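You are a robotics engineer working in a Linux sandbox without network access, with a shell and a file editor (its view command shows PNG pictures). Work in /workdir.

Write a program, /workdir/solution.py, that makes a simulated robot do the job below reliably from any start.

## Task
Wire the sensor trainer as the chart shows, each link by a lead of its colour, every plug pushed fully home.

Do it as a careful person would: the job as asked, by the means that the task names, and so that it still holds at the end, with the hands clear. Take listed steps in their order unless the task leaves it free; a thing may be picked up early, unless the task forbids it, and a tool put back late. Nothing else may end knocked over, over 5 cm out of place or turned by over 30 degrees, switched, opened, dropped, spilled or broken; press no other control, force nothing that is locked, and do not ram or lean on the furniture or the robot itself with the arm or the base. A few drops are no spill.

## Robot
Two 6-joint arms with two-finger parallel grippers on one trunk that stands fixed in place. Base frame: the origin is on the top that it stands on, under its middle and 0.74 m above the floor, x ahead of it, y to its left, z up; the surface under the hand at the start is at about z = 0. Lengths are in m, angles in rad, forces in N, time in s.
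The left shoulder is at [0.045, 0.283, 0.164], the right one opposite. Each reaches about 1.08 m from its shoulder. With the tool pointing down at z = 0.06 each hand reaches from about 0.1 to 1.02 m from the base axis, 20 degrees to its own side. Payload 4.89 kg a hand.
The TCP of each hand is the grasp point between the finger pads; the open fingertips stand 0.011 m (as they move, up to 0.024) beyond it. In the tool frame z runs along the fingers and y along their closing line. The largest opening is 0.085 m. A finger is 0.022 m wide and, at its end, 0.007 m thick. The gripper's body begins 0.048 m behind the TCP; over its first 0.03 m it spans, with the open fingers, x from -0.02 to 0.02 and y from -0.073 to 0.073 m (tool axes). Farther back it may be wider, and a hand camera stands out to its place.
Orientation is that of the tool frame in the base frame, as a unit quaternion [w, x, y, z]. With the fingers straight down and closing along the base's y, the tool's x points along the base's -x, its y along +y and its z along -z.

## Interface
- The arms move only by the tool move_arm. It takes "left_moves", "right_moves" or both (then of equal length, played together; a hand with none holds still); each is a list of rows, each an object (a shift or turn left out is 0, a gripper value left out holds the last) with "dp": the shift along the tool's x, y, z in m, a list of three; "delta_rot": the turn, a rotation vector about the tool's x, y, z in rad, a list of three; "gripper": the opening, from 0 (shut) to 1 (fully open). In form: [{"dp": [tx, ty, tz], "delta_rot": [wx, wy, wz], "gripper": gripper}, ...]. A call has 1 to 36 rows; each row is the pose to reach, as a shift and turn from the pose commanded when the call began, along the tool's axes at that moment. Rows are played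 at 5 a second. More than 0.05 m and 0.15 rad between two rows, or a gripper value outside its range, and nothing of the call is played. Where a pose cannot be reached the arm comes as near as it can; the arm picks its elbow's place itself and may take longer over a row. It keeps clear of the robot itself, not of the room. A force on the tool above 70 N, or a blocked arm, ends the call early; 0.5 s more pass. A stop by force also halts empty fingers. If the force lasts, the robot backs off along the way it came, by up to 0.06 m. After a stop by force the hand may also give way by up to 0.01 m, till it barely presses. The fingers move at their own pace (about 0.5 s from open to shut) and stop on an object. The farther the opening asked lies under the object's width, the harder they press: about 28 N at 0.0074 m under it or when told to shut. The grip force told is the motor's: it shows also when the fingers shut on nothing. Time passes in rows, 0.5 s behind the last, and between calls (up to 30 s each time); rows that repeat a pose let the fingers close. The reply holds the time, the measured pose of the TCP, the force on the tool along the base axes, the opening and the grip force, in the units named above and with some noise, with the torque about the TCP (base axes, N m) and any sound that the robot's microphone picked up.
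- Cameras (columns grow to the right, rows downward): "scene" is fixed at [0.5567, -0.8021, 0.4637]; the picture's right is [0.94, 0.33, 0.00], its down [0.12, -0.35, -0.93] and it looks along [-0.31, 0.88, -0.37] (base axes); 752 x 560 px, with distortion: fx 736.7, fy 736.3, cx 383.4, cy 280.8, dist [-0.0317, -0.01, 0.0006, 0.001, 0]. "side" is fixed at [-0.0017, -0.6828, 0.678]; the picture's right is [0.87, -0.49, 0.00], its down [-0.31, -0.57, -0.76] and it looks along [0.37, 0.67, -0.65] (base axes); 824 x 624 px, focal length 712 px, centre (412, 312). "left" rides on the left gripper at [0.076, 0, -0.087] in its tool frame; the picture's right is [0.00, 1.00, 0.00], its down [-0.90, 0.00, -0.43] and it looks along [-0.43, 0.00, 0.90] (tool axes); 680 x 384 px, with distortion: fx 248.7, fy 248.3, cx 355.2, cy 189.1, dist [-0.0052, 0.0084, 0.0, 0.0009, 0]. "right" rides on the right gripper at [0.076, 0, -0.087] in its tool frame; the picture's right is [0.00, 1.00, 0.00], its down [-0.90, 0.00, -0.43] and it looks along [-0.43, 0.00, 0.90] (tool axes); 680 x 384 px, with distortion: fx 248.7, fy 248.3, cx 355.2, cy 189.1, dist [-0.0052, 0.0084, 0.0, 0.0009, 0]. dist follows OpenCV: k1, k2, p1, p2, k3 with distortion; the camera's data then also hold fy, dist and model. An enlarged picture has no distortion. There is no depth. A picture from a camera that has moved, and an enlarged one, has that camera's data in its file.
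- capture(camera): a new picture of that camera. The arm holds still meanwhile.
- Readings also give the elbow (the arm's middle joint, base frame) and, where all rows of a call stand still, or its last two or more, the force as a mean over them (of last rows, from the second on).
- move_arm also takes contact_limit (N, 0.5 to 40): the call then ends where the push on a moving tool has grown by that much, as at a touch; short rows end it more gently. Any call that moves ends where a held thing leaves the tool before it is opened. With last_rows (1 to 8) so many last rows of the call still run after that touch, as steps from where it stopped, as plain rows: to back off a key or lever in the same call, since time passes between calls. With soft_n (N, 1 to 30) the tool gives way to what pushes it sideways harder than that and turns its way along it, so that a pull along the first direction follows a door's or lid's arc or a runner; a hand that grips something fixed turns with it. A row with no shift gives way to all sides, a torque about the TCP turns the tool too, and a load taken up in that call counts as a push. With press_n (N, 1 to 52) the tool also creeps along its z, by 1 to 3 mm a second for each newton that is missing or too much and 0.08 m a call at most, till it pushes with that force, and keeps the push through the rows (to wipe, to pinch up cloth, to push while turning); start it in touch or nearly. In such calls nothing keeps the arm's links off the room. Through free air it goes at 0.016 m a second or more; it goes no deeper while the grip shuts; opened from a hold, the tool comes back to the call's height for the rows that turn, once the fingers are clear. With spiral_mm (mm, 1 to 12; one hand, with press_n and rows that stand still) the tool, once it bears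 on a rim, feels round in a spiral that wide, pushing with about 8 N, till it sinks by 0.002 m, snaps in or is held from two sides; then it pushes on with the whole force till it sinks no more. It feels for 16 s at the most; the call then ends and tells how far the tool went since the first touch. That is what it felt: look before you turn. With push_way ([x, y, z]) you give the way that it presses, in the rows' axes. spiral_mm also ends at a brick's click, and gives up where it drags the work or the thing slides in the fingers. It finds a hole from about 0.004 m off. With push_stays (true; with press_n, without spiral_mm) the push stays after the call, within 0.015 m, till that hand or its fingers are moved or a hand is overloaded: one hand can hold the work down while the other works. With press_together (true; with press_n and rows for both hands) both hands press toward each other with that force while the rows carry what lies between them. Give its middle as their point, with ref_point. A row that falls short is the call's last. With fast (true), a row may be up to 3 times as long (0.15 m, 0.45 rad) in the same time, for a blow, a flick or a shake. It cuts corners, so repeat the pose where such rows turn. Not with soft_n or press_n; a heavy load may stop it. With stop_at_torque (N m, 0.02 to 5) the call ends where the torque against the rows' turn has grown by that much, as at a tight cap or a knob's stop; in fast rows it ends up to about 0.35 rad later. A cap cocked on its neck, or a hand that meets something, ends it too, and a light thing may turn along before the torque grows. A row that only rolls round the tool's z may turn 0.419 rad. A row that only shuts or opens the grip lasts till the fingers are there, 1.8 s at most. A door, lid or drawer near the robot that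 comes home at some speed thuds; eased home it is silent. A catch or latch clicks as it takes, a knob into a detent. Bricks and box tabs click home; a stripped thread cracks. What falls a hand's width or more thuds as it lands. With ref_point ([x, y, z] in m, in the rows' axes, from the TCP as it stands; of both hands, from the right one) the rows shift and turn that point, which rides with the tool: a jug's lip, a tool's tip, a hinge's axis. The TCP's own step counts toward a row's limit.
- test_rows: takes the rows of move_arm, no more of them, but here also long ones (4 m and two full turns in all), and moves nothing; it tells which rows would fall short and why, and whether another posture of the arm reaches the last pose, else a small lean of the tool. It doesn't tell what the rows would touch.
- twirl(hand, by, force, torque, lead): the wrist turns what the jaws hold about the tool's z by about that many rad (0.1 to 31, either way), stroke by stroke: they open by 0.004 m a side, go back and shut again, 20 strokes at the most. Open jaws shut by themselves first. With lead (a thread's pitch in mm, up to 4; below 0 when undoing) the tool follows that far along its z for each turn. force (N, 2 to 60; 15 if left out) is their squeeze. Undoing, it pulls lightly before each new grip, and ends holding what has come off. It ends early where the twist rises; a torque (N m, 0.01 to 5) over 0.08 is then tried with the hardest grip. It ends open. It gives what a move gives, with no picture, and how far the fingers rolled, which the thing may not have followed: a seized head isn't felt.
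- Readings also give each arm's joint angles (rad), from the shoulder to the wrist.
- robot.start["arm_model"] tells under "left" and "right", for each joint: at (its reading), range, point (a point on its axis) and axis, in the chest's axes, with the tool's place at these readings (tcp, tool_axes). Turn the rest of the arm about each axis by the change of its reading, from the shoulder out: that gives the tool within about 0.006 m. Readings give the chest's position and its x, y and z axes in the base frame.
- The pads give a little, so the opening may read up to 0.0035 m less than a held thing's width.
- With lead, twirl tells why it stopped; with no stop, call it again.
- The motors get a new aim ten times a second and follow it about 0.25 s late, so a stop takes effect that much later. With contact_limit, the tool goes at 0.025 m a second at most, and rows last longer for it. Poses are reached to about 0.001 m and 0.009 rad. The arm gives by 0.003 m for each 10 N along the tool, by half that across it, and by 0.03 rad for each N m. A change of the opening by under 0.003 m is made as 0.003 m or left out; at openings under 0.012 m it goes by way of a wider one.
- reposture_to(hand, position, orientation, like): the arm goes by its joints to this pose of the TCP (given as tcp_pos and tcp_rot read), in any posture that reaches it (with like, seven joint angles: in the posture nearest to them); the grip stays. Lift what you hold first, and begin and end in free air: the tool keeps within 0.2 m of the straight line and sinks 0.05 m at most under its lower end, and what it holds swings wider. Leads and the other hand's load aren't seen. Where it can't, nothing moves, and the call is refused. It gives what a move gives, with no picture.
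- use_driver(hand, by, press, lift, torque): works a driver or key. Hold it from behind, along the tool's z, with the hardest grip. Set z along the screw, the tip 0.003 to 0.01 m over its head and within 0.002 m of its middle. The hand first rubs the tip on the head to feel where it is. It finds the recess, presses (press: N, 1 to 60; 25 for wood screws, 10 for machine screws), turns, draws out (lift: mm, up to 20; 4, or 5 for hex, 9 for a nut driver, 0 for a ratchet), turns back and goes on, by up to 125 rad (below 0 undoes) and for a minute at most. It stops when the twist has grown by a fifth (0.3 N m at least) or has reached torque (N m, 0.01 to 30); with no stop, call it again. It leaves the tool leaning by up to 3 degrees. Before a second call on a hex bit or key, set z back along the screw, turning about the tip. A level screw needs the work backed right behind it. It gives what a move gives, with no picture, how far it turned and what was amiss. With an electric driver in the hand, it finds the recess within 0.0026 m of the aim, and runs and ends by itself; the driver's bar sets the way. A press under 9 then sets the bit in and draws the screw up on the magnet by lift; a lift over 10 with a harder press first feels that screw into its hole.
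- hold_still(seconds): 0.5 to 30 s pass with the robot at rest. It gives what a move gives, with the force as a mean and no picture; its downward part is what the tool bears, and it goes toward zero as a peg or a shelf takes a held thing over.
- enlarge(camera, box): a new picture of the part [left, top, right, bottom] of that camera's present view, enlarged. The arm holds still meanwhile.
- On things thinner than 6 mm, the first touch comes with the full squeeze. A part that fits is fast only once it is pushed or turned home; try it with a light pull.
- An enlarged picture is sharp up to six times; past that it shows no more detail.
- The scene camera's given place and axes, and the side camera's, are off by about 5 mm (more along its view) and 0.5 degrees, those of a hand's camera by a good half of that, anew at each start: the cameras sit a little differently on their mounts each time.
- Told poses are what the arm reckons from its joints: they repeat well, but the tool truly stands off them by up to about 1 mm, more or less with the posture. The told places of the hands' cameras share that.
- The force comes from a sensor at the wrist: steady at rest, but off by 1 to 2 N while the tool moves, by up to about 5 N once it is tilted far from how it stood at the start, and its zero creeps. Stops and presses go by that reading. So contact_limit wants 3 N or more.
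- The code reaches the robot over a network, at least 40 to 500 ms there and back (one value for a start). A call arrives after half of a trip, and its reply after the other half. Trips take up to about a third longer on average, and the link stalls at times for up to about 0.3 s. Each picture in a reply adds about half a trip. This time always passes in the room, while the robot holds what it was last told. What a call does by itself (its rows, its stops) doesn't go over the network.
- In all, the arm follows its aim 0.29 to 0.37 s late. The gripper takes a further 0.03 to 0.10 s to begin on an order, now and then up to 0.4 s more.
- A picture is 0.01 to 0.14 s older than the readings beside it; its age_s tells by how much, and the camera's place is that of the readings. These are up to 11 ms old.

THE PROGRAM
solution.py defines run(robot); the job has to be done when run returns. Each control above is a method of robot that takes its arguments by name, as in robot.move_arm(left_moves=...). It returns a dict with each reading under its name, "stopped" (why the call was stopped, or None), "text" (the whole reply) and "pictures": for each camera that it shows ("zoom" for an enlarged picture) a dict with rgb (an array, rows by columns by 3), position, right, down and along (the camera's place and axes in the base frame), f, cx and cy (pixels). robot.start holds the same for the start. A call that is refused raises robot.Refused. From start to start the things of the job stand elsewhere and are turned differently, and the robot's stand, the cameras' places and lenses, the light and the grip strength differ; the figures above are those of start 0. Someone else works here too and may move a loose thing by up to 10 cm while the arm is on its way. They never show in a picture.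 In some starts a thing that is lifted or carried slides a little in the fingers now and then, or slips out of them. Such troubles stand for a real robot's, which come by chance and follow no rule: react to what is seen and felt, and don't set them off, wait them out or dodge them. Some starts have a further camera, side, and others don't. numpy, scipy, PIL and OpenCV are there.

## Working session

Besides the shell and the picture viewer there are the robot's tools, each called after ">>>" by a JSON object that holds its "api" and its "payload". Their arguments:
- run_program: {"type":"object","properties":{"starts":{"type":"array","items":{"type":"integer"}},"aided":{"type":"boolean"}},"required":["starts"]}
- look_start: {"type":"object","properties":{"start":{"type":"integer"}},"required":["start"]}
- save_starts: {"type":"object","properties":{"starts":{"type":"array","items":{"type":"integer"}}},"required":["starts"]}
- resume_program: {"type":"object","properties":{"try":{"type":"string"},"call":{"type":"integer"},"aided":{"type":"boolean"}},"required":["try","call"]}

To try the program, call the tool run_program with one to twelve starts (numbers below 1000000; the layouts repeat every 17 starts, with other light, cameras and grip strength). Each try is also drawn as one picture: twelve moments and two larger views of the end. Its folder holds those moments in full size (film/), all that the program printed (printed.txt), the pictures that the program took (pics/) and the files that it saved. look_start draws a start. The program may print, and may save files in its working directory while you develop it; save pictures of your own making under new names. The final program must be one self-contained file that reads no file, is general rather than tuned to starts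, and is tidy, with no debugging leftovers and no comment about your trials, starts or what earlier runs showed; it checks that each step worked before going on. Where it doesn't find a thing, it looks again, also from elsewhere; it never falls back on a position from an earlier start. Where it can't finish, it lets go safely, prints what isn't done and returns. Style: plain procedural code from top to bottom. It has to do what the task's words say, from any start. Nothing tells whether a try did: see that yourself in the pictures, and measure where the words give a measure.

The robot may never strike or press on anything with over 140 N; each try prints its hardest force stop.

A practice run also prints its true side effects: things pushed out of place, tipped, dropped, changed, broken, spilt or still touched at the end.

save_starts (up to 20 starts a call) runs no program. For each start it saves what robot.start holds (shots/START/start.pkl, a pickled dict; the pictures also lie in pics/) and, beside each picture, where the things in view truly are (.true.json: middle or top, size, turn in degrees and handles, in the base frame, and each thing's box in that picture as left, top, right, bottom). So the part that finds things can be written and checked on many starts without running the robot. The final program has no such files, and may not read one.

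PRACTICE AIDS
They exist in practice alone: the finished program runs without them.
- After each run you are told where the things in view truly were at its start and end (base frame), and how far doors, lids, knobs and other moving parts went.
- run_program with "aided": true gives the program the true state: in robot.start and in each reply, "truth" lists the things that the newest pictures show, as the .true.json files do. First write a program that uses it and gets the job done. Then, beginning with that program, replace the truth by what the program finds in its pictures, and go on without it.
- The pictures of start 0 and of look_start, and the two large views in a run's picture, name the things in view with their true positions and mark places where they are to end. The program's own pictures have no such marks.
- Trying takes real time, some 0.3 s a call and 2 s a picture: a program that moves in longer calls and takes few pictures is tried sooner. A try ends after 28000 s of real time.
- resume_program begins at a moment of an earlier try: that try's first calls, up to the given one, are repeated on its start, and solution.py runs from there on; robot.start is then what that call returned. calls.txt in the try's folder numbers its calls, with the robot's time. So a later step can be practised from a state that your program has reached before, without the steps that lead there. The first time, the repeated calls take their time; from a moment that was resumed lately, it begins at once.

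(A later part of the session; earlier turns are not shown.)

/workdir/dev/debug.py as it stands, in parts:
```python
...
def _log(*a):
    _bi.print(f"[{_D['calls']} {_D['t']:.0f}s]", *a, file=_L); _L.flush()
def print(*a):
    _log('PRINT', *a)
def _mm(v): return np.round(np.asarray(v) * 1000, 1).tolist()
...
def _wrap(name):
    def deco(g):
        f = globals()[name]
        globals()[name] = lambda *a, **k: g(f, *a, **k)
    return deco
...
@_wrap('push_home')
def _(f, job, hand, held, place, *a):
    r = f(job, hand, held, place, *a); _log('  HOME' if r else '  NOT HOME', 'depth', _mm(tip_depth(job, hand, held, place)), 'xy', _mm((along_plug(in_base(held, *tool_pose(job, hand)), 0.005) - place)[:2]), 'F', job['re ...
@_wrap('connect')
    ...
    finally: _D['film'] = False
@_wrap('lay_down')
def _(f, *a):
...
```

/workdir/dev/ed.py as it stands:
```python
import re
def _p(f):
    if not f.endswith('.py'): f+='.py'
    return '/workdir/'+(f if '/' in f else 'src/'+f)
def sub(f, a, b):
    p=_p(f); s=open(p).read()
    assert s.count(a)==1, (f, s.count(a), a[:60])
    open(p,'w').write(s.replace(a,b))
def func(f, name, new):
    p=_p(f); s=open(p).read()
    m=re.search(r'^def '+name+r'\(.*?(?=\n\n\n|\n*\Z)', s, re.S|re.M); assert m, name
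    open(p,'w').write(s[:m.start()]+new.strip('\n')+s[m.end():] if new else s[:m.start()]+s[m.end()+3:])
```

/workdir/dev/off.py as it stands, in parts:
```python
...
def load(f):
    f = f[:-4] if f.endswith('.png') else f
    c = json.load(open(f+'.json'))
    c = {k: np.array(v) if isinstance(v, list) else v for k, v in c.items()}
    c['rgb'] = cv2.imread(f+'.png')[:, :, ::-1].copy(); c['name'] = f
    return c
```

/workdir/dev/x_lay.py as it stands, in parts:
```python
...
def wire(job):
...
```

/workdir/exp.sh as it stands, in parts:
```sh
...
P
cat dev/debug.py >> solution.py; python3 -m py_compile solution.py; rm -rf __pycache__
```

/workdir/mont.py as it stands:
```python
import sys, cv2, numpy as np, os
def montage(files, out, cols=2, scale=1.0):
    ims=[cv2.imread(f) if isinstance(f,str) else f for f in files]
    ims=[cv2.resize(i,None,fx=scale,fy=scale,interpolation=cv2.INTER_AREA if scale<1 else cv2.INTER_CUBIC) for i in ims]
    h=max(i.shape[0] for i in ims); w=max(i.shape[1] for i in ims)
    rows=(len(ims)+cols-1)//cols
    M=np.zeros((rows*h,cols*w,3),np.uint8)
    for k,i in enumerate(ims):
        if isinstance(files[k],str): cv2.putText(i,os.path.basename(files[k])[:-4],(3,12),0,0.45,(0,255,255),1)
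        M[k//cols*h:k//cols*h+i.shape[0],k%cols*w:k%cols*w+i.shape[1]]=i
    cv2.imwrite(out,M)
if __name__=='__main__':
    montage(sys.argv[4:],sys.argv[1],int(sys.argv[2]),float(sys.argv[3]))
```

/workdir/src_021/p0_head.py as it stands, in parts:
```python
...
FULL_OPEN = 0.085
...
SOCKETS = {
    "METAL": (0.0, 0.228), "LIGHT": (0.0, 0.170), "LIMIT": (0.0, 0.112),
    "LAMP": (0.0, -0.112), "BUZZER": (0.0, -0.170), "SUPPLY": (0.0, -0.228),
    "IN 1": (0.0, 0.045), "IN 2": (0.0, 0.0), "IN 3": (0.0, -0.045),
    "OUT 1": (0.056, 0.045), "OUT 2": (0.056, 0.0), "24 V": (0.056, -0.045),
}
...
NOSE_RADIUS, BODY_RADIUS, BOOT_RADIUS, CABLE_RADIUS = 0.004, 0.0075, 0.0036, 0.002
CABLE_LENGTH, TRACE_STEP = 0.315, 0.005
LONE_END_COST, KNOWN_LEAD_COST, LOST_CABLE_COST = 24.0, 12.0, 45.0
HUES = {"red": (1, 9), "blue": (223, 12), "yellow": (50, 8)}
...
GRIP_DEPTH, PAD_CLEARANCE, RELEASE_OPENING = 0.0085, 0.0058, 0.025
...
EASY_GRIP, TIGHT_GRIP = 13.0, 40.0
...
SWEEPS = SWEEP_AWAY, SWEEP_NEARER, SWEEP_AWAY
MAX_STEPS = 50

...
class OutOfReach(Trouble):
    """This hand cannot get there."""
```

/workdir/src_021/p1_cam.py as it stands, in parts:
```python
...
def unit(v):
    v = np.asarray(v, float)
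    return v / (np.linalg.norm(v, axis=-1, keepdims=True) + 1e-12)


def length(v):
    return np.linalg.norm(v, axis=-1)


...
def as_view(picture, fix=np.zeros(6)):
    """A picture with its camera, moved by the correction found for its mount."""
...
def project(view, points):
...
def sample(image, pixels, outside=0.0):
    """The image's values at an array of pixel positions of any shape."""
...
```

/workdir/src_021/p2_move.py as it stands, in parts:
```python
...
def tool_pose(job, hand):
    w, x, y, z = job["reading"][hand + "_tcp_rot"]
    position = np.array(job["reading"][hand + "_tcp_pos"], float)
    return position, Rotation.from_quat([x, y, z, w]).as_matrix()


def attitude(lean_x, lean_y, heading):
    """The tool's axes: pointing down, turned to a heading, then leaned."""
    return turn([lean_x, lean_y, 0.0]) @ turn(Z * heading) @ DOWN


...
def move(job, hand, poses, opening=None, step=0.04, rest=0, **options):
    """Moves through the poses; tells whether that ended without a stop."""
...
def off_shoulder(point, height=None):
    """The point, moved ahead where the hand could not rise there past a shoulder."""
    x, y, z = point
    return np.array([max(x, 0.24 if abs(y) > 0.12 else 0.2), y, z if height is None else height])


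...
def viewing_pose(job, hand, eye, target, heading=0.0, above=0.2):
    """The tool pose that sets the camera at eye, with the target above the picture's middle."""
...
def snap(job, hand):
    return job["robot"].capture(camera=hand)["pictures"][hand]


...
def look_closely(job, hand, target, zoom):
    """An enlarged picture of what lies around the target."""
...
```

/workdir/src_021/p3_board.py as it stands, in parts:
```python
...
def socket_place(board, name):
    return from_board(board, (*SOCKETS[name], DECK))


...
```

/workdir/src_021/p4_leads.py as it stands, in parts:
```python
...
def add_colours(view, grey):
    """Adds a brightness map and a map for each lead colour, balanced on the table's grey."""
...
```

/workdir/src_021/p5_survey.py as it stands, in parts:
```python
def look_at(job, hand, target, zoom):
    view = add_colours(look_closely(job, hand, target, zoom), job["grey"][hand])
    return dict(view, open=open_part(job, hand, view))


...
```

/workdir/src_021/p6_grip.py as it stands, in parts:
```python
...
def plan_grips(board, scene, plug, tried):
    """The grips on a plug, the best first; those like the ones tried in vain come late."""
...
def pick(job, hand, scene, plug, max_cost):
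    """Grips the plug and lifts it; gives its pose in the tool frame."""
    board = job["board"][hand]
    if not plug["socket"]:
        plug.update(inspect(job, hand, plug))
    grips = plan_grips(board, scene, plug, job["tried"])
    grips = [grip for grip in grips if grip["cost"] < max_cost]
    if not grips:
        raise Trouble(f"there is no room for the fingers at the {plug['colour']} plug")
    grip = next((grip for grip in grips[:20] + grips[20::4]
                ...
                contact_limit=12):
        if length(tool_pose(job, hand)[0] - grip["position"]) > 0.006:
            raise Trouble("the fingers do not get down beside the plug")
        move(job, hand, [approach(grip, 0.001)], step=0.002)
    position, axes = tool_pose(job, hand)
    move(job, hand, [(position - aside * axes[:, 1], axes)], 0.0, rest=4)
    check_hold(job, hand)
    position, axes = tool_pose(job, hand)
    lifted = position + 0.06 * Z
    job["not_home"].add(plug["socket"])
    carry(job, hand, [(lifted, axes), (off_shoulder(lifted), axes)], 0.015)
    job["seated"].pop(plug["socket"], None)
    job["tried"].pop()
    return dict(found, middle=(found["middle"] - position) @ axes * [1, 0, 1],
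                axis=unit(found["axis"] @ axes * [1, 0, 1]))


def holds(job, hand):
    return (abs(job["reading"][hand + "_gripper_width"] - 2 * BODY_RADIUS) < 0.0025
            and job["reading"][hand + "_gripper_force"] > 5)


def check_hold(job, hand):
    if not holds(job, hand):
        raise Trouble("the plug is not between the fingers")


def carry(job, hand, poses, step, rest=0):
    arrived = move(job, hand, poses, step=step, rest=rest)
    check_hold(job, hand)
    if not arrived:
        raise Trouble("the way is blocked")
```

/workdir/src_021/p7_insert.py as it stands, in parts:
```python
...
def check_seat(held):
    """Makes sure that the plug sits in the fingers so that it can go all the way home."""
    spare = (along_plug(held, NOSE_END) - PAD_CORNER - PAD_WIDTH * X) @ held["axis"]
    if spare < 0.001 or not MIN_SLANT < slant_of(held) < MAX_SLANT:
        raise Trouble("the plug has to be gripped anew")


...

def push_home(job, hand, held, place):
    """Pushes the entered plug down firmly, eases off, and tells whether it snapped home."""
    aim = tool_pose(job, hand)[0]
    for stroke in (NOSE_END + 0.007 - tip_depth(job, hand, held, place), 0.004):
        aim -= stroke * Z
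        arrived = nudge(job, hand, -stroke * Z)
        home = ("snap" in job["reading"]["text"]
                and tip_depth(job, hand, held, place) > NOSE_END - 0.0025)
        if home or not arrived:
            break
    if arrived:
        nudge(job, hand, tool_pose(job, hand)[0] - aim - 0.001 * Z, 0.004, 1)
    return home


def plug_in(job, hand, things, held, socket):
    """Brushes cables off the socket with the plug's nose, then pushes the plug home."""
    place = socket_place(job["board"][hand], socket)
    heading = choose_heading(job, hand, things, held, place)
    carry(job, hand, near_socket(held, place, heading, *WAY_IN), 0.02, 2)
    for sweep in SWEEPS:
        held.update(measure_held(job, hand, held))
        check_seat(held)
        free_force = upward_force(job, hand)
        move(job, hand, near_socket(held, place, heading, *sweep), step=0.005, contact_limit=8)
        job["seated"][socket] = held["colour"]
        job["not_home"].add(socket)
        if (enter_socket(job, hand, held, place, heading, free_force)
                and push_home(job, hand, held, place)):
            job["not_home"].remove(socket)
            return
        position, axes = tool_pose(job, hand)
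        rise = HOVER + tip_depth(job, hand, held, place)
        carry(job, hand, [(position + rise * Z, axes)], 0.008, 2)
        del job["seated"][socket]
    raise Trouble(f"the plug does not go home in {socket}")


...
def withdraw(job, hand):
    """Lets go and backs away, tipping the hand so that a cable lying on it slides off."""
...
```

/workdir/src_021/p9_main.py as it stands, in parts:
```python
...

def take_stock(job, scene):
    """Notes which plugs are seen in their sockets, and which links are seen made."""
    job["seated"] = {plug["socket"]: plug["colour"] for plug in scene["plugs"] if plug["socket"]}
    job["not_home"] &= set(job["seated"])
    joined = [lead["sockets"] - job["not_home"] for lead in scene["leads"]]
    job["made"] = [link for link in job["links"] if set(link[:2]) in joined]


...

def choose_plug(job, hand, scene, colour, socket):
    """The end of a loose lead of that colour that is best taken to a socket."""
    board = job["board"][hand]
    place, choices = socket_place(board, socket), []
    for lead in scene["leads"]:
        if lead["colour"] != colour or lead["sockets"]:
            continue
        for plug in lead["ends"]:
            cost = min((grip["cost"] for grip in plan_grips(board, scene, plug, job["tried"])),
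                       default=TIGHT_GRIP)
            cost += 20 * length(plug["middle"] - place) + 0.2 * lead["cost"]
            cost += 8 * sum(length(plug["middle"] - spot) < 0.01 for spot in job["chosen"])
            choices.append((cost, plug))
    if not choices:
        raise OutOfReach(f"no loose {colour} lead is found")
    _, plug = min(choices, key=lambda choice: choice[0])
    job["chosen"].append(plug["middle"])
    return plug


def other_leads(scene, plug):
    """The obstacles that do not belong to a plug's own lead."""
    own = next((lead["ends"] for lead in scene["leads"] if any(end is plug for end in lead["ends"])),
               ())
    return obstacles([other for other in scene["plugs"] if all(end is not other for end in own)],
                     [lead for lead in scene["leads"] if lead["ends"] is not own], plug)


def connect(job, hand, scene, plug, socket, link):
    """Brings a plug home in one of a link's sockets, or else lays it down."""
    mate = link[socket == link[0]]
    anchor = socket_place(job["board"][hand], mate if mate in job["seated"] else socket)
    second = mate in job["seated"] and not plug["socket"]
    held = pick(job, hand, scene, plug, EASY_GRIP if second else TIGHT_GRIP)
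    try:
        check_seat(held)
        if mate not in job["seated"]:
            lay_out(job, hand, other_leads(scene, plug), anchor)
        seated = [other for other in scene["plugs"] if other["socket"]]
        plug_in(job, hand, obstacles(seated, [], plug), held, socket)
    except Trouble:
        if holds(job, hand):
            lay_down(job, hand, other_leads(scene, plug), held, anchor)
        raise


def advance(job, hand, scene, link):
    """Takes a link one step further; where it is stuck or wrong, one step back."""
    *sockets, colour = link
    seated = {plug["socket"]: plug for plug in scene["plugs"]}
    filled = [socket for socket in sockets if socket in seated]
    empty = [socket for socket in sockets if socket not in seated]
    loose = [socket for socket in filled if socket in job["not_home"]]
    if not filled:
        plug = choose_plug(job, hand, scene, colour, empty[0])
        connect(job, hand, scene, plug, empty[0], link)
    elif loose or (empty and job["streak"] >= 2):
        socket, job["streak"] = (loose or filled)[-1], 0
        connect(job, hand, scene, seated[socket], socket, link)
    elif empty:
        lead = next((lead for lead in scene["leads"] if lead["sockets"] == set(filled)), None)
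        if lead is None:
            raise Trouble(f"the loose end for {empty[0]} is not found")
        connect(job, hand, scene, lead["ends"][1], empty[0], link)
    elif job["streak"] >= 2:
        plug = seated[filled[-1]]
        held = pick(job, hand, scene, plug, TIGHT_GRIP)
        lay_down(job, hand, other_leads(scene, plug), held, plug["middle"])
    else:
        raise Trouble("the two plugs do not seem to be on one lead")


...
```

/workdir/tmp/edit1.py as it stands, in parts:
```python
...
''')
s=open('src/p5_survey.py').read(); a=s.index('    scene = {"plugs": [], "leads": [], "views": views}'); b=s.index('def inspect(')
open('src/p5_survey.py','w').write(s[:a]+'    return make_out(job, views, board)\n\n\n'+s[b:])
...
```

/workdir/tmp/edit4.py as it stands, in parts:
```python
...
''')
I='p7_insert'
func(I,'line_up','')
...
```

```bash
cd /workdir && for n in 4 5 6; do grep -A14 "SURVEY $n " runs/021_start35/log.txt | grep -E "blue|SURVEY" | cut -c1-100; done; sed -n '/^\[654 1708s\] CONNECT/,/^\[691/p' runs/021_start45/log.txt | cut -c1-170; sed -n '/^\[6[0-9] 1[0-9][0-9]s\]/,/^\[8[0-9] /p' runs/021_start45/log.txt | cut -c1-170 | head -20;  sed -n '/^\[245 598s\] CONNECT/,/^\[269/p' runs/021_start47/log.txt | cut -c1-170
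```

```text
[150 373s] SURVEY 4 right
[150 373s]    plug 2 blue  [257, -39, 9] hd -27 tilt 85 lk [0.69, 0.17, 0.86]
[150 373s]    plug 3 blue  [278, 9, 8] hd -27 tilt 92 lk [0.76, 0.18, 0.69]
[150 373s]    plug 4 blue  [158, -57, 8] hd 4 tilt 88 lk [0.52, 0.13, 0.77]
[150 373s]    plug 5 blue  [161, -108, 8] hd 4 tilt 89 lk [0.45, 0.13, 0.79]
[187 487s] SURVEY 5 right
[187 487s]    plug 2 blue BUZZER [376, -125, 54] hd 0 tilt 0 lk [-0.63, 0.11, 0.44]
[187 487s]    plug 3 blue  [299, -139, 8] hd 31 tilt 88 lk [0.61, 0.16, 0.72]
[187 487s]    plug 4 blue  [326, -171, 16] hd 26 tilt 49 lk [0.54, 0.18, 0.7]
[187 487s] TARGET blue  [299, -139, 8] hd 31 tilt 88 lk [0.61, 0.16, 0.72]
[216 563s] SURVEY 6 right
[216 563s]    plug 2 blue BUZZER [376, -125, 54] hd 0 tilt 0 lk [-0.56, 0.11, 0.52]
[216 563s]    plug 3 blue  [272, -77, 8] hd 4 tilt 90 lk [0.69, 0.16, 0.74]
[216 563s]    plug 4 blue  [326, -172, 16] hd 26 tilt 49 lk [0.55, 0.18, 0.7]
[216 563s] TARGET blue  [272, -77, 8] hd 4 tilt 90 lk [0.69, 0.16, 0.74]
[220 590s]   look 2 blue  [271, -78, 7] hd 4 tilt 90 lk [0.71, 0.18, 0.82]
[220 590s]   inspect blue  [271, -78, 8] hd 4 tilt 90 lk [0.71, 0.18, 0.82]
[654 1708s] CONNECT LIMIT REPLUG
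[654 1708s]    grips [429.1, 56.2, 60.2] [([0.8, 0.0, 0.027, 0.0], 0.0)] 0.4s
[659 1741s]    >> heard: pop [413.4, 56.6, 131.7]
[659 1741s]   picked tip [18.9, -0.0, 40.3] w 0.0148 29.6
[659 1741s]   SPOT [255.8, -62.4, 0.1] 0.6
[663 1756s]   heading -0.0
[665 1762s]   held slip [-1.0, -0.0, -0.1] -0.0 slant 0.8 yellow LIMIT [394, 56, 105] hd -98 tilt 0 lk [-0.61, -0.64, 0.95]
[668 1772s]    nudge -7.0 went [-0.2, 0.7, -5.1] dF [-0.6, 1.2, 4.2] T [-0.19, -0.5, -0.17]
[669 1775s]    nudge -15.4 went [-0.3, 0.6, -6.7] dF [-1.8, 5.0, 22.3] T [-0.06, -0.84, -0.04]
[670 1777s]    nudge -4.0 went [-0.2, 0.2, -1.6] dF [-1.0, 0.6, 5.3] T [-0.12, -0.94, -0.06]
[671 1778s]   NOT HOME depth 10.5 xy [0.5, 0.3] F [-0.9, 3.8, 4.3]
[673 1781s]   held slip [-0.1, -2.1, -0.1] 0.3 slant 0.81 yellow LIMIT [429, 56, 104] hd 23 tilt 0 lk [-0.61, -0.64, 0.95]
[676 1791s]    nudge -7.0 went [-0.3, -0.3, -5.2] dF [0.4, 0.6, 4.4] T [-0.22, -0.49, -0.2]
[677 1794s]    nudge -14.8 went [-0.3, 0.4, -5.2] dF [-1.8, 2.2, 23.0] T [-0.25, -0.84, -0.15]
[678 1795s]    nudge -4.0 went [-0.9, -0.1, -3.6] dF [-1.0, 0.5, 1.3] T [-0.27, -0.84, -0.12]
[679 1797s]   NOT HOME depth 11.5 xy [-0.3, 0.1] F [0.0, 3.2, 5.3]
[681 1800s]   held slip [-0.5, -3.2, -0.1] -2.1 slant 0.77 yellow LIMIT [428, 56, 105] hd -173 tilt 2 lk [-0.61, -0.64, 0.95]
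[684 1810s]    nudge -7.0 went [0.3, 0.3, -5.3] dF [-0.1, 0.5, 4.3] T [-0.21, -0.46, -0.17]
[685 1813s]    nudge -15.1 went [-0.7, 0.3, -5.6] dF [-2.3, 2.5, 21.4] T [-0.26, -0.79, -0.11]
[686 1815s]    nudge -4.0 went [-0.1, 0.1, -1.3] dF [-0.4, 1.3, 7.0] T [-0.32, -0.89, -0.11]
[687 1816s]   NOT HOME depth 9.2 xy [0.4, -0.3] F [2.4, 3.3, 4.9]
[688 1819s]   LAY DOWN
[688 1819s]   SPOT [255.8, -62.4, 0.1] 0.6
[691 1827s] PRINT LIMIT to IN 2: the plug does not go home in LIMIT.
[60 129s]    unreachable right hand would fall short: row 9, 10, 11, 12, 13, 14, 15, 16, 17, 18 (row 9: the arm would meet the robot's body; short by 0.003 m and 0.052 ra
[61 129s]    unreachable right hand would fall short: row 11, 12, 13, 14, 15, 16, 17, 18, 19 (row 11: the arm would meet the robot's body; short by 0.008 m and 0.14 rad; 
[62 129s]    unreachable right hand would fall short: row 9, 10, 11, 12, 13, 14, 15, 16, 17, 18 (row 9: the arm would meet the robot's body; short by 0.006 m and 0.105 ra
[63 129s]    unreachable right hand would fall short: row 13, 14, 15, 16, 17, 18, 19 (row 13: the arm would meet the robot's body; short by 0.009 m and 0.175 rad; another
[64 129s]    unreachable right hand would fall short: row 8, 9, 10, 11, 12, 13, 14, 15, 16, 17 (row 8: the arm would meet the robot's body; short by 0.003 m and 0.052 rad
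[65 129s]   heading -0.45
[67 136s]   held slip [-0.2, -0.6, -0.0] 1.0 slant 0.82 red  [395, -268, 106] hd -21 tilt 1 lk [0.64, 0.17, 0.85]
[70 146s]    nudge -7.0 went [0.2, 0.0, -5.7] dF [-0.7, 0.9, 3.6] T [-0.09, -0.05, -0.11]
[71 149s]    nudge -15.1 went [-0.2, -0.2, -8.2] dF [-1.7, -2.0, 19.5] T [-0.22, -0.4, -0.07]
[72 150s]    nudge -4.0 went [-0.6, -0.2, -1.4] dF [0.6, -0.2, 7.8] T [-0.15, -0.35, -0.13]
[73 152s]   NOT HOME depth 12.9 xy [0.3, -0.1] F [3.6, -0.7, 6.8]
[75 154s]   held slip [0.2, -3.9, 0.0] -2.7 slant 0.77 red  [426, -283, 107] hd 155 tilt 3 lk [0.64, 0.17, 0.85]
[78 165s]    nudge -7.0 went [0.1, -0.2, -4.9] dF [2.6, -1.3, 3.7] T [-0.08, -0.18, -0.02]
[79 168s]    >> heard: snap [411.3, -274.3, 67.4]
[79 168s]    nudge -15.7 went [0.2, 0.4, -9.6] dF [-0.3, 0.6, 19.5] T [-0.23, -0.37, -0.06]
[80 169s]   HOME depth 11.8 xy [1.0, 0.3] F [3.4, 0.3, 8.5]
[245 598s] CONNECT OUT 2 
[245 598s] TARGET blue  [311, -208, 8] hd 20 tilt 90 lk [0.44, 0.17, 0.67]
[249 624s]   look 2 blue  [311, -208, 7] hd 20 tilt 87 lk [0.71, 0.16, 0.77]
[249 624s]   inspect blue  [311, -208, 8] hd 20 tilt 90 lk [0.71, 0.16, 0.77]
[249 624s]    grips [316.4, -206.3, 7.7] [([1.0, 0.0, 0.027, 0.0], 1.4)] 0.1s
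[252 629s]   look 1 blue  [311, -208, 8] hd 20 tilt 90 lk [0.65, 0.17, 0.79]
[255 636s]   picked tip [23.1, 0.0, 36.7] w 0.0149 26.0
[256 636s]   heading 0.0
[258 641s]   held slip [-0.1, -1.3, -2.5] 3.2 slant 1.06 blue  [451, -6, 106] hd -0 tilt 3 lk [0.65, 0.17, 0.79]
[261 650s]    nudge -7.0 went [0.1, 0.1, -5.6] dF [-0.7, -0.4, 3.5] T [-0.14, 0.66, -0.13]
[262 653s]    nudge -15.5 went [-0.9, 0.0, -7.4] dF [1.1, -0.7, 21.5] T [-0.15, 0.28, -0.16]
[263 655s]    nudge -4.0 went [0.1, 0.4, -5.7] dF [-2.3, -0.4, -3.4] T [-0.32, 0.37, -0.24]
[264 656s]   NOT HOME depth 15.2 xy [0.4, -0.1] F [1.7, 1.7, 12.9]
[266 658s]   held slip [0.3, -6.6, -1.9] 1.6 slant 1.09 blue  [485, -5, 109] hd -0 tilt 2 lk [0.65, 0.17, 0.79]
[266 658s]   LAY DOWN
[266 658s]   SPOT [222.1, -217.3, 0.3] 0.2
[269 668s] PRINT BUZZER to OUT 2: the plug has to be gripped anew.
```

```bash
cd /workdir && sed -n '851,858p' runs/021_start35/calls.txt | cut -c1-150; cat > dev/x_snag.py <<'E'
def film(job, tag):
    R = job['robot']; p = tool_pose(job, 'right')[0]
    ims = []
    for cam in ('scene', 'side'):
        if cam not in R.start['pictures'] and cam == 'side':
            try: v = as_view(R.capture(camera=cam)['pictures'][cam])
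            except Exception: continue
        else: v = as_view(R.capture(camera=cam)['pictures'][cam]) if cam not in _D else _D[cam]
        _D[cam] = v
        q = project(v, np.array([0.39, 0.13, 0.11])); w = 95
        ims.append(cv2.resize(R.enlarge(camera=cam, box=[int(q[0] - w), int(q[1] - w * .75), int(q[0] + w), int(q[1] + w * .75)])['pictures']['zoom']['rgb'], (512, 384)))
    ims.append(snap(job, 'right')['rgb'])
    cv2.imwrite(f"x_{_D['calls']:04d}.png", np.hstack(ims)[..., ::-1])
    _log('SHOT', tag, _mm(p), job['reading']['right_wrist_force'], [_mm(t['centre']) for t in _D['truth'] or [] if 'plug' in t['name'] and 'centre' in t and abs(t['centre'][2] - 0.054) > 0.0006])

def views(job, hand):
    board = job['board'][hand]; out = []
    mid = socket_place(board, 'IN 2')
    for eye in ((-0.22, -0.06, 0.2), (-0.22, 0.06, 0.2), (-0.25, 0.0, 0.15)):
        move(job, hand, [viewing_pose(job, hand, mid + eye, mid + eye[1] * Y)], FULL_OPEN, rest=1)
        for s in SOCKETS:
            v = look_closely(job, hand, socket_place(board, s), 6)
            out.append((s, socket_place(board, s), v))
    _pk.dump({'views': out, 'grey': job['grey'][hand], 'links': job['links']}, open('home.pkl', 'wb'))

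def go(job):
    hand = 'right'
    position, axes = tool_pose(job, hand)
    film(job, 'seated')
    move(job, hand, [(position, axes)], RELEASE_OPENING, rest=3)
    back = unit(np.cross(Z, axes[:, 1]))
    position[2] = max(position[2], 0.11)
    move(job, hand, [(position + 0.025 * back, axes)], step=0.01)
    film(job, 'up')
    places = off_shoulder(position + 0.09 * back), off_shoulder(position + 0.12 * back, 0.26)
    for heading, limit in ((0.0, 4), (0.8, 4), (-0.8, 4), (0.0, 25)):
        axes = attitude(0.0, 0.25, heading)
        move(job, hand, [(position + 0.04 * back, axes)], step=0.01, rest=1)
        film(job, 'turned')
        ok = move(job, hand, [(place, axes) for place in places], step=0.01, contact_limit=limit)
        film(job, 'back')
        if ok: break
    views(job, hand)
E
./exp.sh dev/x_snag.py 021_start35:39:853
```

```text
851 2606.4 s move_arm
852 2609.3 s move_arm
853 2610.8 s move_arm
854 2613.6 s move_arm
855 2615.5 s move_arm
856 2619.4 s move_arm
857 2621.3 s move_arm
858 2623.6 s move_arm
```

>>> {"api": "resume_program", "payload": {"try": "021_start35", "call": 853, "aided": true}}

```text
start 35: the program ran to its end; ended at 2655 s after 60 calls; force stops 0; side effects: none; picture: runs/023_start35/film.png
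truly, at the start (base frame, m): yellow lead middle [0.307, 0.356, 0.003]; yellow plug middle [0.209, 0.353, 0.008], turned -73.0 degrees; yellow plug middle [0.224, 0.304, 0.008], turned -73.0 degrees; yellow lead middle [0.167, 0.052, 0.003]; yellow plug middle [0.084, 0.105, 0.008], turned -107.0 degrees; yellow plug middle [0.069, 0.055, 0.008], turned -107.0 degrees; yellow lead middle [0.244, 0.071, 0.004]; yellow plug middle [0.155, 0.114, 0.008], turned -100.0 degrees; yellow plug middle [0.146, 0.063, 0.007], turned -100.0 degrees; blue lead middle [0.341, -0.048, 0.032]; blue plug middle [0.279, 0.009, 0.008], turned -115.0 degrees; blue plug middle [0.257, -0.038, 0.008], turned -115.0 degrees; blue lead middle [0.255, -0.089, 0.003]; blue plug middle [0.159, -0.057, 0.008], turned -87.0 degrees; blue plug middle [0.162, -0.109, 0.008], turned -87.0 degrees; red lead middle [0.328, -0.216, 0.003]
truly, at the end (base frame, m): yellow lead middle [0.414, 0.168, 0.082]; yellow plug middle [0.379, 0.09, 0.054], turned 171.0 degrees; yellow plug middle [0.378, 0.273, 0.054], turned -63.0 degrees; yellow lead middle [0.406, 0.102, 0.098]; yellow plug middle [0.379, 0.214, 0.056], turned -79.0 degrees; yellow plug middle [0.378, 0.0, 0.054], turned -46.0 degrees; yellow lead middle [0.416, 0.105, 0.119]; yellow plug middle [0.378, 0.045, 0.054], turned 105.0 degrees; yellow plug middle [0.377, 0.158, 0.054], turned -97.0 degrees; blue lead middle [0.412, -0.031, 0.129]; blue plug middle [0.434, 0.045, 0.054], turned -127.0 degrees; blue plug middle [0.378, -0.125, 0.054], turned -95.0 degrees; blue lead middle [0.38, 0.031, 0.077]; blue plug middle [0.434, 0.091, 0.054], turned 102.0 degrees; blue plug middle [0.378, -0.067, 0.054], turned 21.0 degrees; red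 lead middle [0.42, -0.079, 0.11]
```

```bash
cd /workdir; cut -c1-200 runs/023_start35/log.txt; python3 - <<'E'
import cv2,glob,numpy as np
f=sorted(glob.glob('runs/023_start35/x_*.png')); ims=[cv2.imread(x) for x in f]; print([i.shape for i in ims][:1],len(f))
cv2.imwrite('tmp/d.png',np.vstack([ims[k] for k in (0,1,3)]))
E
```

```text
[5 0s] SHOT seated [423.0, 104.2, 70.8] [-7.5, 8.0, 10.8] []
[11 2618s] SHOT up [412.8, 118.1, 105.3] [1.1, -0.1, 2.5] [[379.0, 214.0, 56.0]]
[16 2623s] SHOT turned [398.7, 135.3, 110.2] [1.0, -0.9, -0.1] [[379.0, 214.0, 56.0]]
[21 2634s] SHOT back [348.3, 197.7, 259.8] [0.4, 0.2, -0.2] [[379.0, 214.0, 56.0]]
[60 2651s] real 177
[(384, 1704, 3)] 4
```

View /workdir/tmp/d.png

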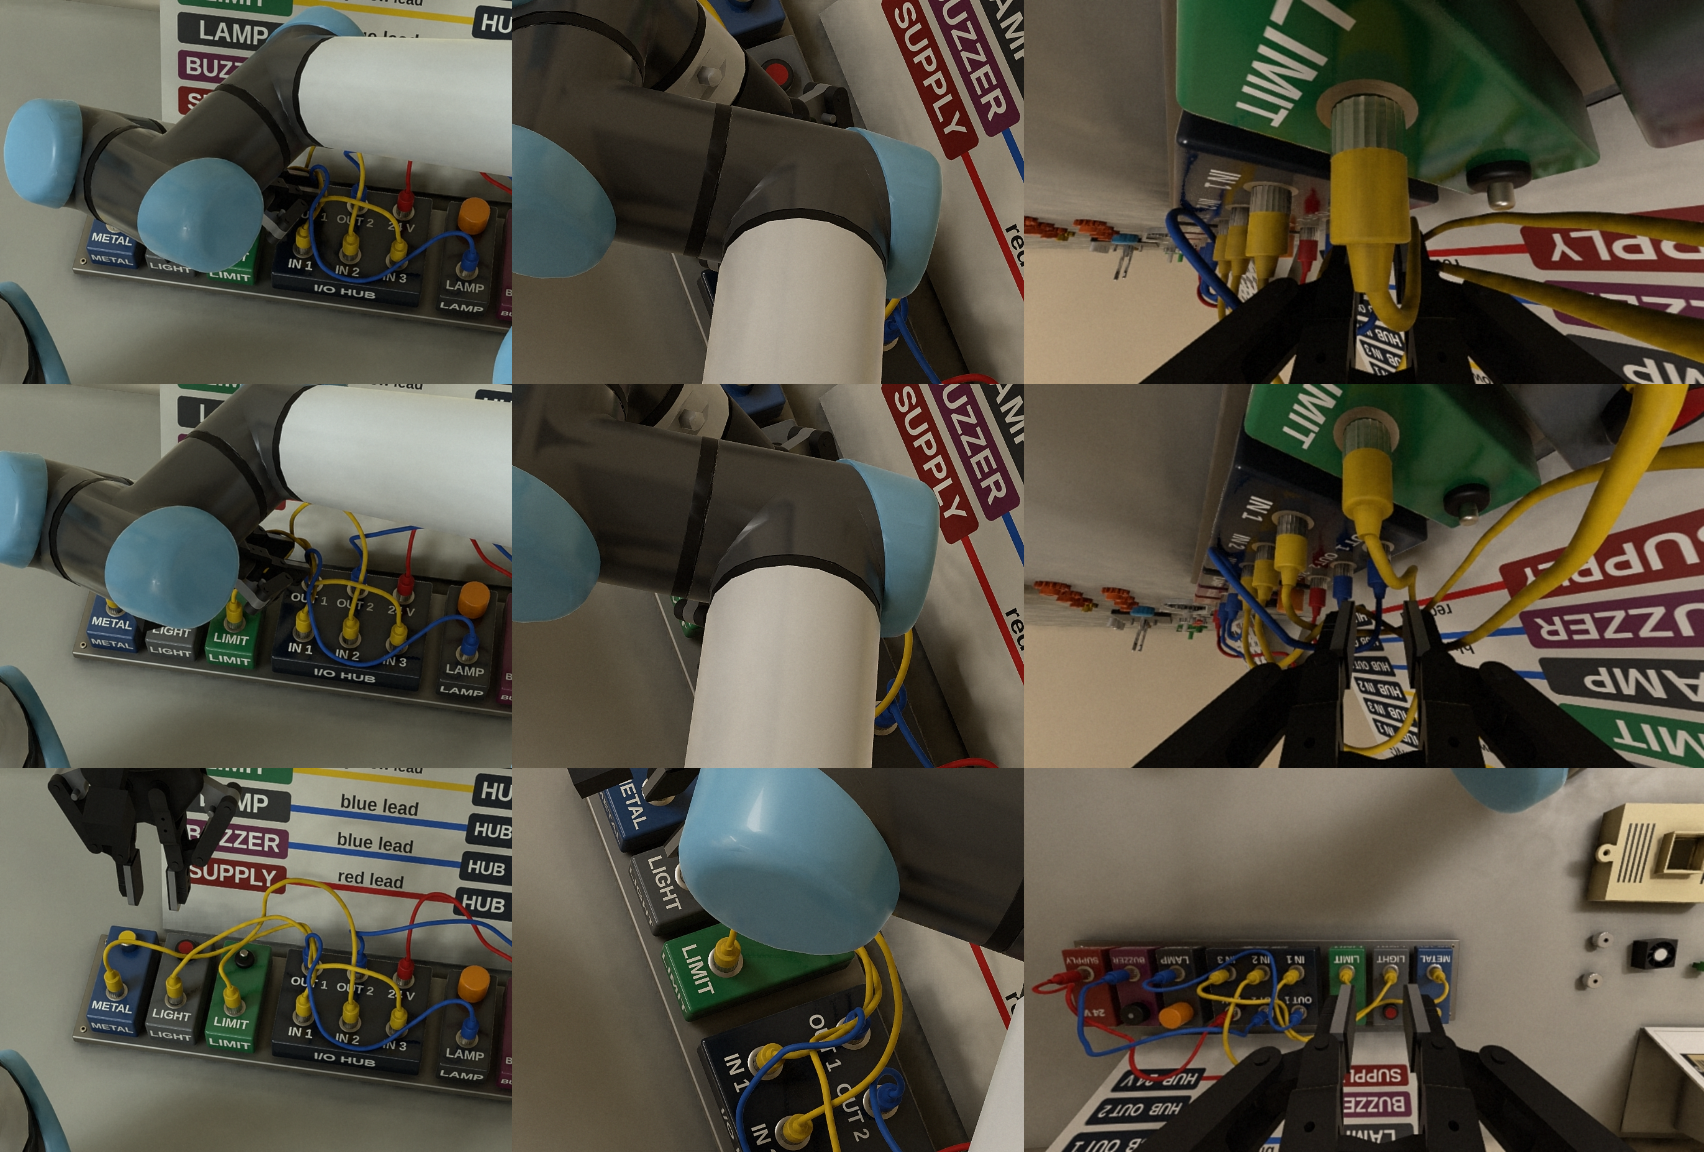

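```bash
cd /workdir && cat dev/lib.py | head -20; cat > dev/t8.py <<'E'
import sys,pickle,glob; sys.path.insert(0,'dev')
from lib import *
d=pickle.load(open('runs/023_start35/home.pkl','rb'))
col={s:l[2] for l in d['links'] for s in l[:2]}
def prof(view, place, colour):
    facing = np.arctan2(*(view["eye"] - place)[1::-1]) + np.linspace(-0.9, 0.9, 25)
    rim = place + BODY_RADIUS * np.column_stack([np.cos(facing), np.sin(facing), 0 * facing])
    heights = np.arange(0.004, 0.02, 0.0001)
    tint = sample(view[colour], project(view, rim + heights[:, None, None] * Z))
    rise = ndimage.gaussian_filter1d(tint, 4, axis=0, order=1).mean(1)*10
    return heights[rise.argmax()], rise.max(), rim
ims=[];out=[]
for s,p,v in d['views']:
    add_colours(v,d['grey']); h,r,rim=prof(v,p,col[s]); out.append(f"{h*1000:.1f}/{r:.2f}")
    im=v['rgb'].copy()
    for q in project(v,rim+h*Z)[::4].round().astype(int): cv2.circle(im,tuple(q.tolist()),1,(0,255,0),-1)
    c=project(v,p+0.012*Z); ims.append(cv2.getRectSubPix(im,(130,200),tuple(c))[::-1,::-1])
for k in range(3): print(' '.join(out[12*k:12*k+12]))
cv2.imwrite('tmp/d.png',np.vstack([np.hstack(ims[12*k:12*k+12]) for k in range(3)])[...,::-1])
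E
python3 dev/t8.py
```

```text
import glob, pickle, sys, time, os
sys.path.insert(0,'/workdir')
from mont import montage
for _f in sorted(glob.glob('/workdir/src/p*.py')):
    exec(compile(open(_f).read(), _f, 'exec'))
def surveys():
    for f in sorted(glob.glob('/workdir/runs/00[89]_start*/survey.pkl'), key=lambda f:int(f.split('start')[1].split('/')[0])):
        yield int(f.split('start')[1].split('/')[0]), pickle.load(open(f,'rb'))
def load_sv(f):
    d=pickle.load(open(f,'rb'))
    for v in d['views']:
        v['open']=np.unpackbits(v['open'],1)[:,:680].astype(np.float32); add_colours(v,d['job']['grey'][d['hand']])
    return d
9.8/0.87 11.9/0.37 10.6/0.64 9.9/0.85 9.9/0.93 10.0/0.49 10.7/0.45 10.0/0.76 10.1/0.51 10.3/0.52 9.7/0.83 9.5/0.55
9.9/0.88 12.5/0.33 10.3/0.58 9.8/0.91 9.7/0.91 9.9/0.51 10.8/0.71 10.0/0.84 10.0/0.79 9.8/0.52 9.8/0.83 9.8/0.79
10.0/0.90 12.0/0.45 10.4/0.75 9.9/0.92 9.7/0.94 9.9/0.59 10.5/0.67 10.1/0.87 10.0/0.65 9.7/0.22 9.8/0.30 9.7/0.79
```

View /workdir/tmp/d.png

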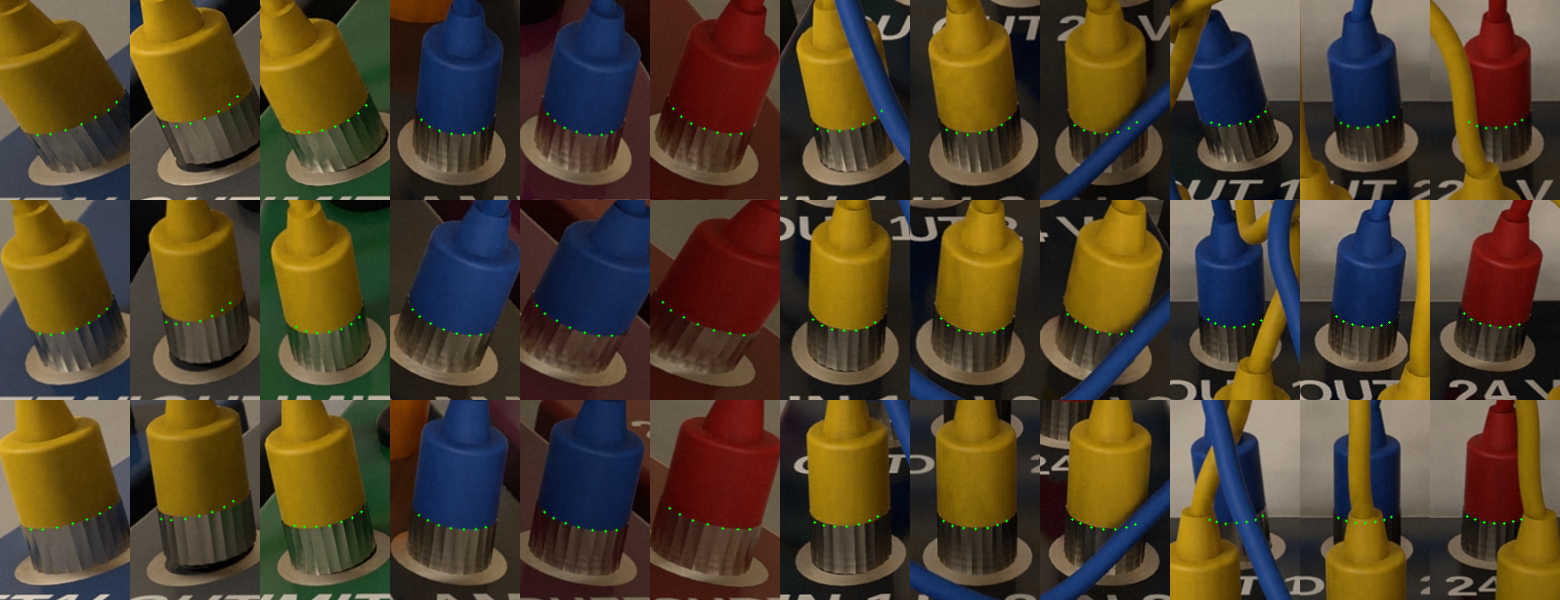

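```bash
cd /workdir && cat > /tmp/e.py <<'E'
import sys; sys.path.insert(0,'dev')
from ed import *
sub('p6_grip','''    """Grips the plug and lifts it; gives its pose in the tool frame."""''','''    """Grips the plug; gives its pose in the tool frame."""''')
sub('p6_grip','''    lifted = position + 0.06 * Z
    job["not_home"].add(plug["socket"])
    carry(job, hand, [(lifted, axes), (off_shoulder(lifted), axes)], 0.015)
    job["seated"].pop(plug["socket"], None)
    job["tried"].pop()
    return dict(found, middle=(found["middle"] - position) @ axes * [1, 0, 1],
                axis=unit(found["axis"] @ axes * [1, 0, 1]))
''','''    return dict(found, middle=(found["middle"] - position) @ axes * [1, 0, 1],
                axis=unit(found["axis"] @ axes * [1, 0, 1]))


def lift(job, hand, plug):
    """Lifts the gripped plug off the table or out of its socket."""
    position, axes = tool_pose(job, hand)
    lifted = position + 0.06 * Z
    job["not_home"].add(plug["socket"])
    carry(job, hand, [(lifted, axes), (off_shoulder(lifted), axes)], 0.015)
    job["seated"].pop(plug["socket"], None)
    job["tried"].pop()
''')
sub('p9_main','''    held = pick(job, hand, scene, plug, EASY_GRIP if second else TIGHT_GRIP)
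    try:
        check_seat(held)
''','''    held = pick(job, hand, scene, plug, EASY_GRIP if second else TIGHT_GRIP)
    if socket in job["not_home"] and push_home(job, hand, held, socket):
        return
    lift(job, hand, plug)
    try:
        check_seat(held)
''')
sub('p9_main','''        held = pick(job, hand, scene, plug, TIGHT_GRIP)
''','''        held = pick(job, hand, scene, plug, TIGHT_GRIP)
        lift(job, hand, plug)
''')
sub('p7_insert','''def push_home(job, hand, held, place):
    """Pushes the entered plug down firmly, eases off, and tells whether it snapped home."""
    aim = tool_pose(job, hand)[0]
''','''def push_home(job, hand, held, socket):
    """Pushes the entered plug down firmly, eases off, and tells whether it snapped home."""
    place, aim = socket_place(job["board"][hand], socket), tool_pose(job, hand)[0]
''')
sub('p7_insert','''- aim - 0.001 * Z, 0.004, 1)
    return home''','''- aim - 0.001 * Z, 0.004, 1)
    if home:
        job["not_home"].remove(socket)
    return home''')
sub('p7_insert','''                and push_home(job, hand, held, place)):
            job["not_home"].remove(socket)
            return''','''                and push_home(job, hand, held, socket)):
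            return''')
open('src/p5_survey.py','a').write('''def colour_rise(view, place, colour, heights):
    """How steeply the colour sets in at each height on the front of a plug in a socket."""
    facing = np.arctan2(*(view["eye"] - place)[1::-1]) + np.linspace(-0.9, 0.9, 25)
    rim = place + BODY_RADIUS * np.column_stack([np.cos(facing), np.sin(facing), 0 * facing])
    tint = sample(view[colour], project(view, rim + heights[:, None, None] * Z))
    return ndimage.gaussian_filter1d(tint, 4, axis=0, order=1).mean(1)


def plug_heights(job, hand):
    """How much higher than most of them each plug stands in its socket."""
    board, heights = job["board"][hand], np.arange(0.004, 0.02, 0.0001)
    rises = dict.fromkeys(job["seated"], 0.0)
    for aside in (-0.06, 0.06):
        target = socket_place(board, "IN 2") + aside * Y
        move(job, hand, [viewing_pose(job, hand, target + (-0.22, 0.0, 0.21), target)], rest=1)
        for socket, colour in job["seated"].items():
            place = socket_place(board, socket)
            rises[socket] += colour_rise(look_at(job, hand, place, 6), place, colour, heights)
    borders = np.array([heights[rise.argmax()] for rise in rises.values()])
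    return dict(zip(rises, borders - np.median(borders)))


''')
sub('p0_head','MAX_STEPS = 50','MAX_STEPS, MAX_PROUD = 50, 0.001')
func('p9_main','take_stock','''
def take_stock(job, hand, scene):
    """Notes which plugs are seen in their sockets, and which links are seen made."""
    job["seated"] = {plug["socket"]: plug["colour"] for plug in scene["plugs"] if plug["socket"]}
    job["not_home"] &= set(job["seated"])
    if len(job["seated"]) == 2 * len(job["links"]):
        job["not_home"] |= {socket for socket, height in plug_heights(job, hand).items()
                            if height > MAX_PROUD}
    joined = [lead["sockets"] - job["not_home"] for lead in scene["leads"]]
    job["made"] = [link for link in job["links"] if set(link[:2]) in joined]
''')
sub('p9_main','take_stock(job, scene)','take_stock(job, hand, scene)')
func('p9_main','choose_plug','''
def lead_of(scene, plug):
    """The lead that a plug belongs to; a stand-in where its cable was not traced."""
    return next((lead for lead in scene["leads"] if any(end is plug for end in lead["ends"])),
                {"ends": (plug,), "sockets": {plug["socket"]} - {None}, "cost": UNTRACED_COST})


def choose_plug(job, hand, scene, colour, socket):
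    """The end of a loose lead of that colour that is best taken to a socket."""
    board = job["board"][hand]
    place, choices = socket_place(board, socket), []
    for plug in scene["plugs"]:
        lead = lead_of(scene, plug)
        if plug["colour"] != colour or lead["sockets"] or len(lead["ends"]) + job["streak"] < 2:
            continue
        cost = min((grip["cost"] for grip in plan_grips(board, scene, plug, job["tried"])),
                   default=TIGHT_GRIP)
        cost += 20 * length(plug["middle"] - place) + 0.2 * lead["cost"]
        cost += 8 * sum(length(plug["middle"] - spot) < 0.01 for spot in job["chosen"])
        choices.append((cost, plug))
    if not choices:
        raise OutOfReach(f"no loose {colour} lead is found")
    _, plug = min(choices, key=lambda choice: choice[0])
    job["chosen"].append(plug["middle"])
    return plug
''')
sub('p9_main','''    own = next((lead["ends"] for lead in scene["leads"] if any(end is plug for end in lead["ends"])),
               ())
''','''    own = lead_of(scene, plug)["ends"]
''')
sub('p0_head','LONE_END_COST, KNOWN_LEAD_COST, LOST_CABLE_COST = 24.0, 12.0, 45.0','LONE_END_COST, KNOWN_LEAD_COST, LOST_CABLE_COST, UNTRACED_COST = 24.0, 12.0, 45.0, 75.0')
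sub('dev/debug.py','''def _(f, job, hand, held, place, *a):
    r = f(job, hand, held, place, *a); ''','''def _(f, job, hand, held, socket):
    r = f(job, hand, held, socket); place = socket_place(job['board'][hand], socket); ''')
sub('dev/debug.py','''@_wrap('lay_down')''','''@_wrap('plug_heights')
def _(f, *a):
    r = f(*a); _log('HEIGHTS', {k: _mm(v) for k, v in r.items()}); return r
@_wrap('lay_down')''')
E
python3 /tmp/e.py; tail -c 200 src/p5_survey.py | cat -A | tail -4; grep -n -B4 "^def colour_rise" src/p5_survey.py; cat > dev/x_press.py <<'E'
def go(job):
    hand = 'right'
    job['seated']['OUT 1'] = 'blue'; job['streak'] = 0
    withdraw(job, hand)
    globals()['MAX_STEPS'] = 6
    wire(job)
E
./exp.sh dev/x_press.py 021_start35:39:853
```

```text
    borders = np.array([heights[rise.argmax()] for rise in rises.values()])$
    return dict(zip(rises, borders - np.median(borders)))$
$
$
138-        raise Trouble(f"the {plug['colour']} plug is no longer where it was seen")
139-    return settle(board, found)
140-
141-
142:def colour_rise(view, place, colour, heights):
```

>>> {"api": "resume_program", "payload": {"try": "021_start35", "call": 853, "aided": true}}

```text
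start 35: the program ran to its end; ended at 2998 s after 220 calls; force stops 0; side effects: none; picture: runs/024_start35/film.png
truly, at the start (base frame, m): yellow lead middle [0.307, 0.356, 0.003]; yellow plug middle [0.209, 0.353, 0.008], turned -73.0 degrees; yellow plug middle [0.224, 0.304, 0.008], turned -73.0 degrees; yellow lead middle [0.167, 0.052, 0.003]; yellow plug middle [0.084, 0.105, 0.008], turned -107.0 degrees; yellow plug middle [0.069, 0.055, 0.008], turned -107.0 degrees; yellow lead middle [0.244, 0.071, 0.004]; yellow plug middle [0.155, 0.114, 0.008], turned -100.0 degrees; yellow plug middle [0.146, 0.063, 0.007], turned -100.0 degrees; blue lead middle [0.341, -0.048, 0.032]; blue plug middle [0.279, 0.009, 0.008], turned -115.0 degrees; blue plug middle [0.257, -0.038, 0.008], turned -115.0 degrees; blue lead middle [0.255, -0.089, 0.003]; blue plug middle [0.159, -0.057, 0.008], turned -87.0 degrees; blue plug middle [0.162, -0.109, 0.008], turned -87.0 degrees; red lead middle [0.328, -0.216, 0.003]
truly, at the end (base frame, m): yellow lead middle [0.413, 0.169, 0.077]; yellow plug middle [0.379, 0.09, 0.054], turned 171.0 degrees; yellow plug middle [0.378, 0.273, 0.054], turned -63.0 degrees; yellow lead middle [0.406, 0.103, 0.101]; yellow plug middle [0.378, 0.215, 0.054], turned -82.0 degrees; yellow plug middle [0.378, 0.0, 0.054], turned -46.0 degrees; yellow lead middle [0.42, 0.11, 0.111]; yellow plug middle [0.378, 0.045, 0.054], turned 105.0 degrees; yellow plug middle [0.378, 0.157, 0.054], turned -99.0 degrees; blue lead middle [0.413, -0.031, 0.13]; blue plug middle [0.434, 0.045, 0.054], turned -127.0 degrees; blue plug middle [0.378, -0.125, 0.054], turned -95.0 degrees; blue lead middle [0.379, 0.032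, 0.076]; blue plug middle [0.434, 0.091, 0.054], turned 101.0 degrees; blue plug middle [0.378, -0.067, 0.054], turned 21.0 degrees; red lead middle [0.42, -0.079, 0.11]
```

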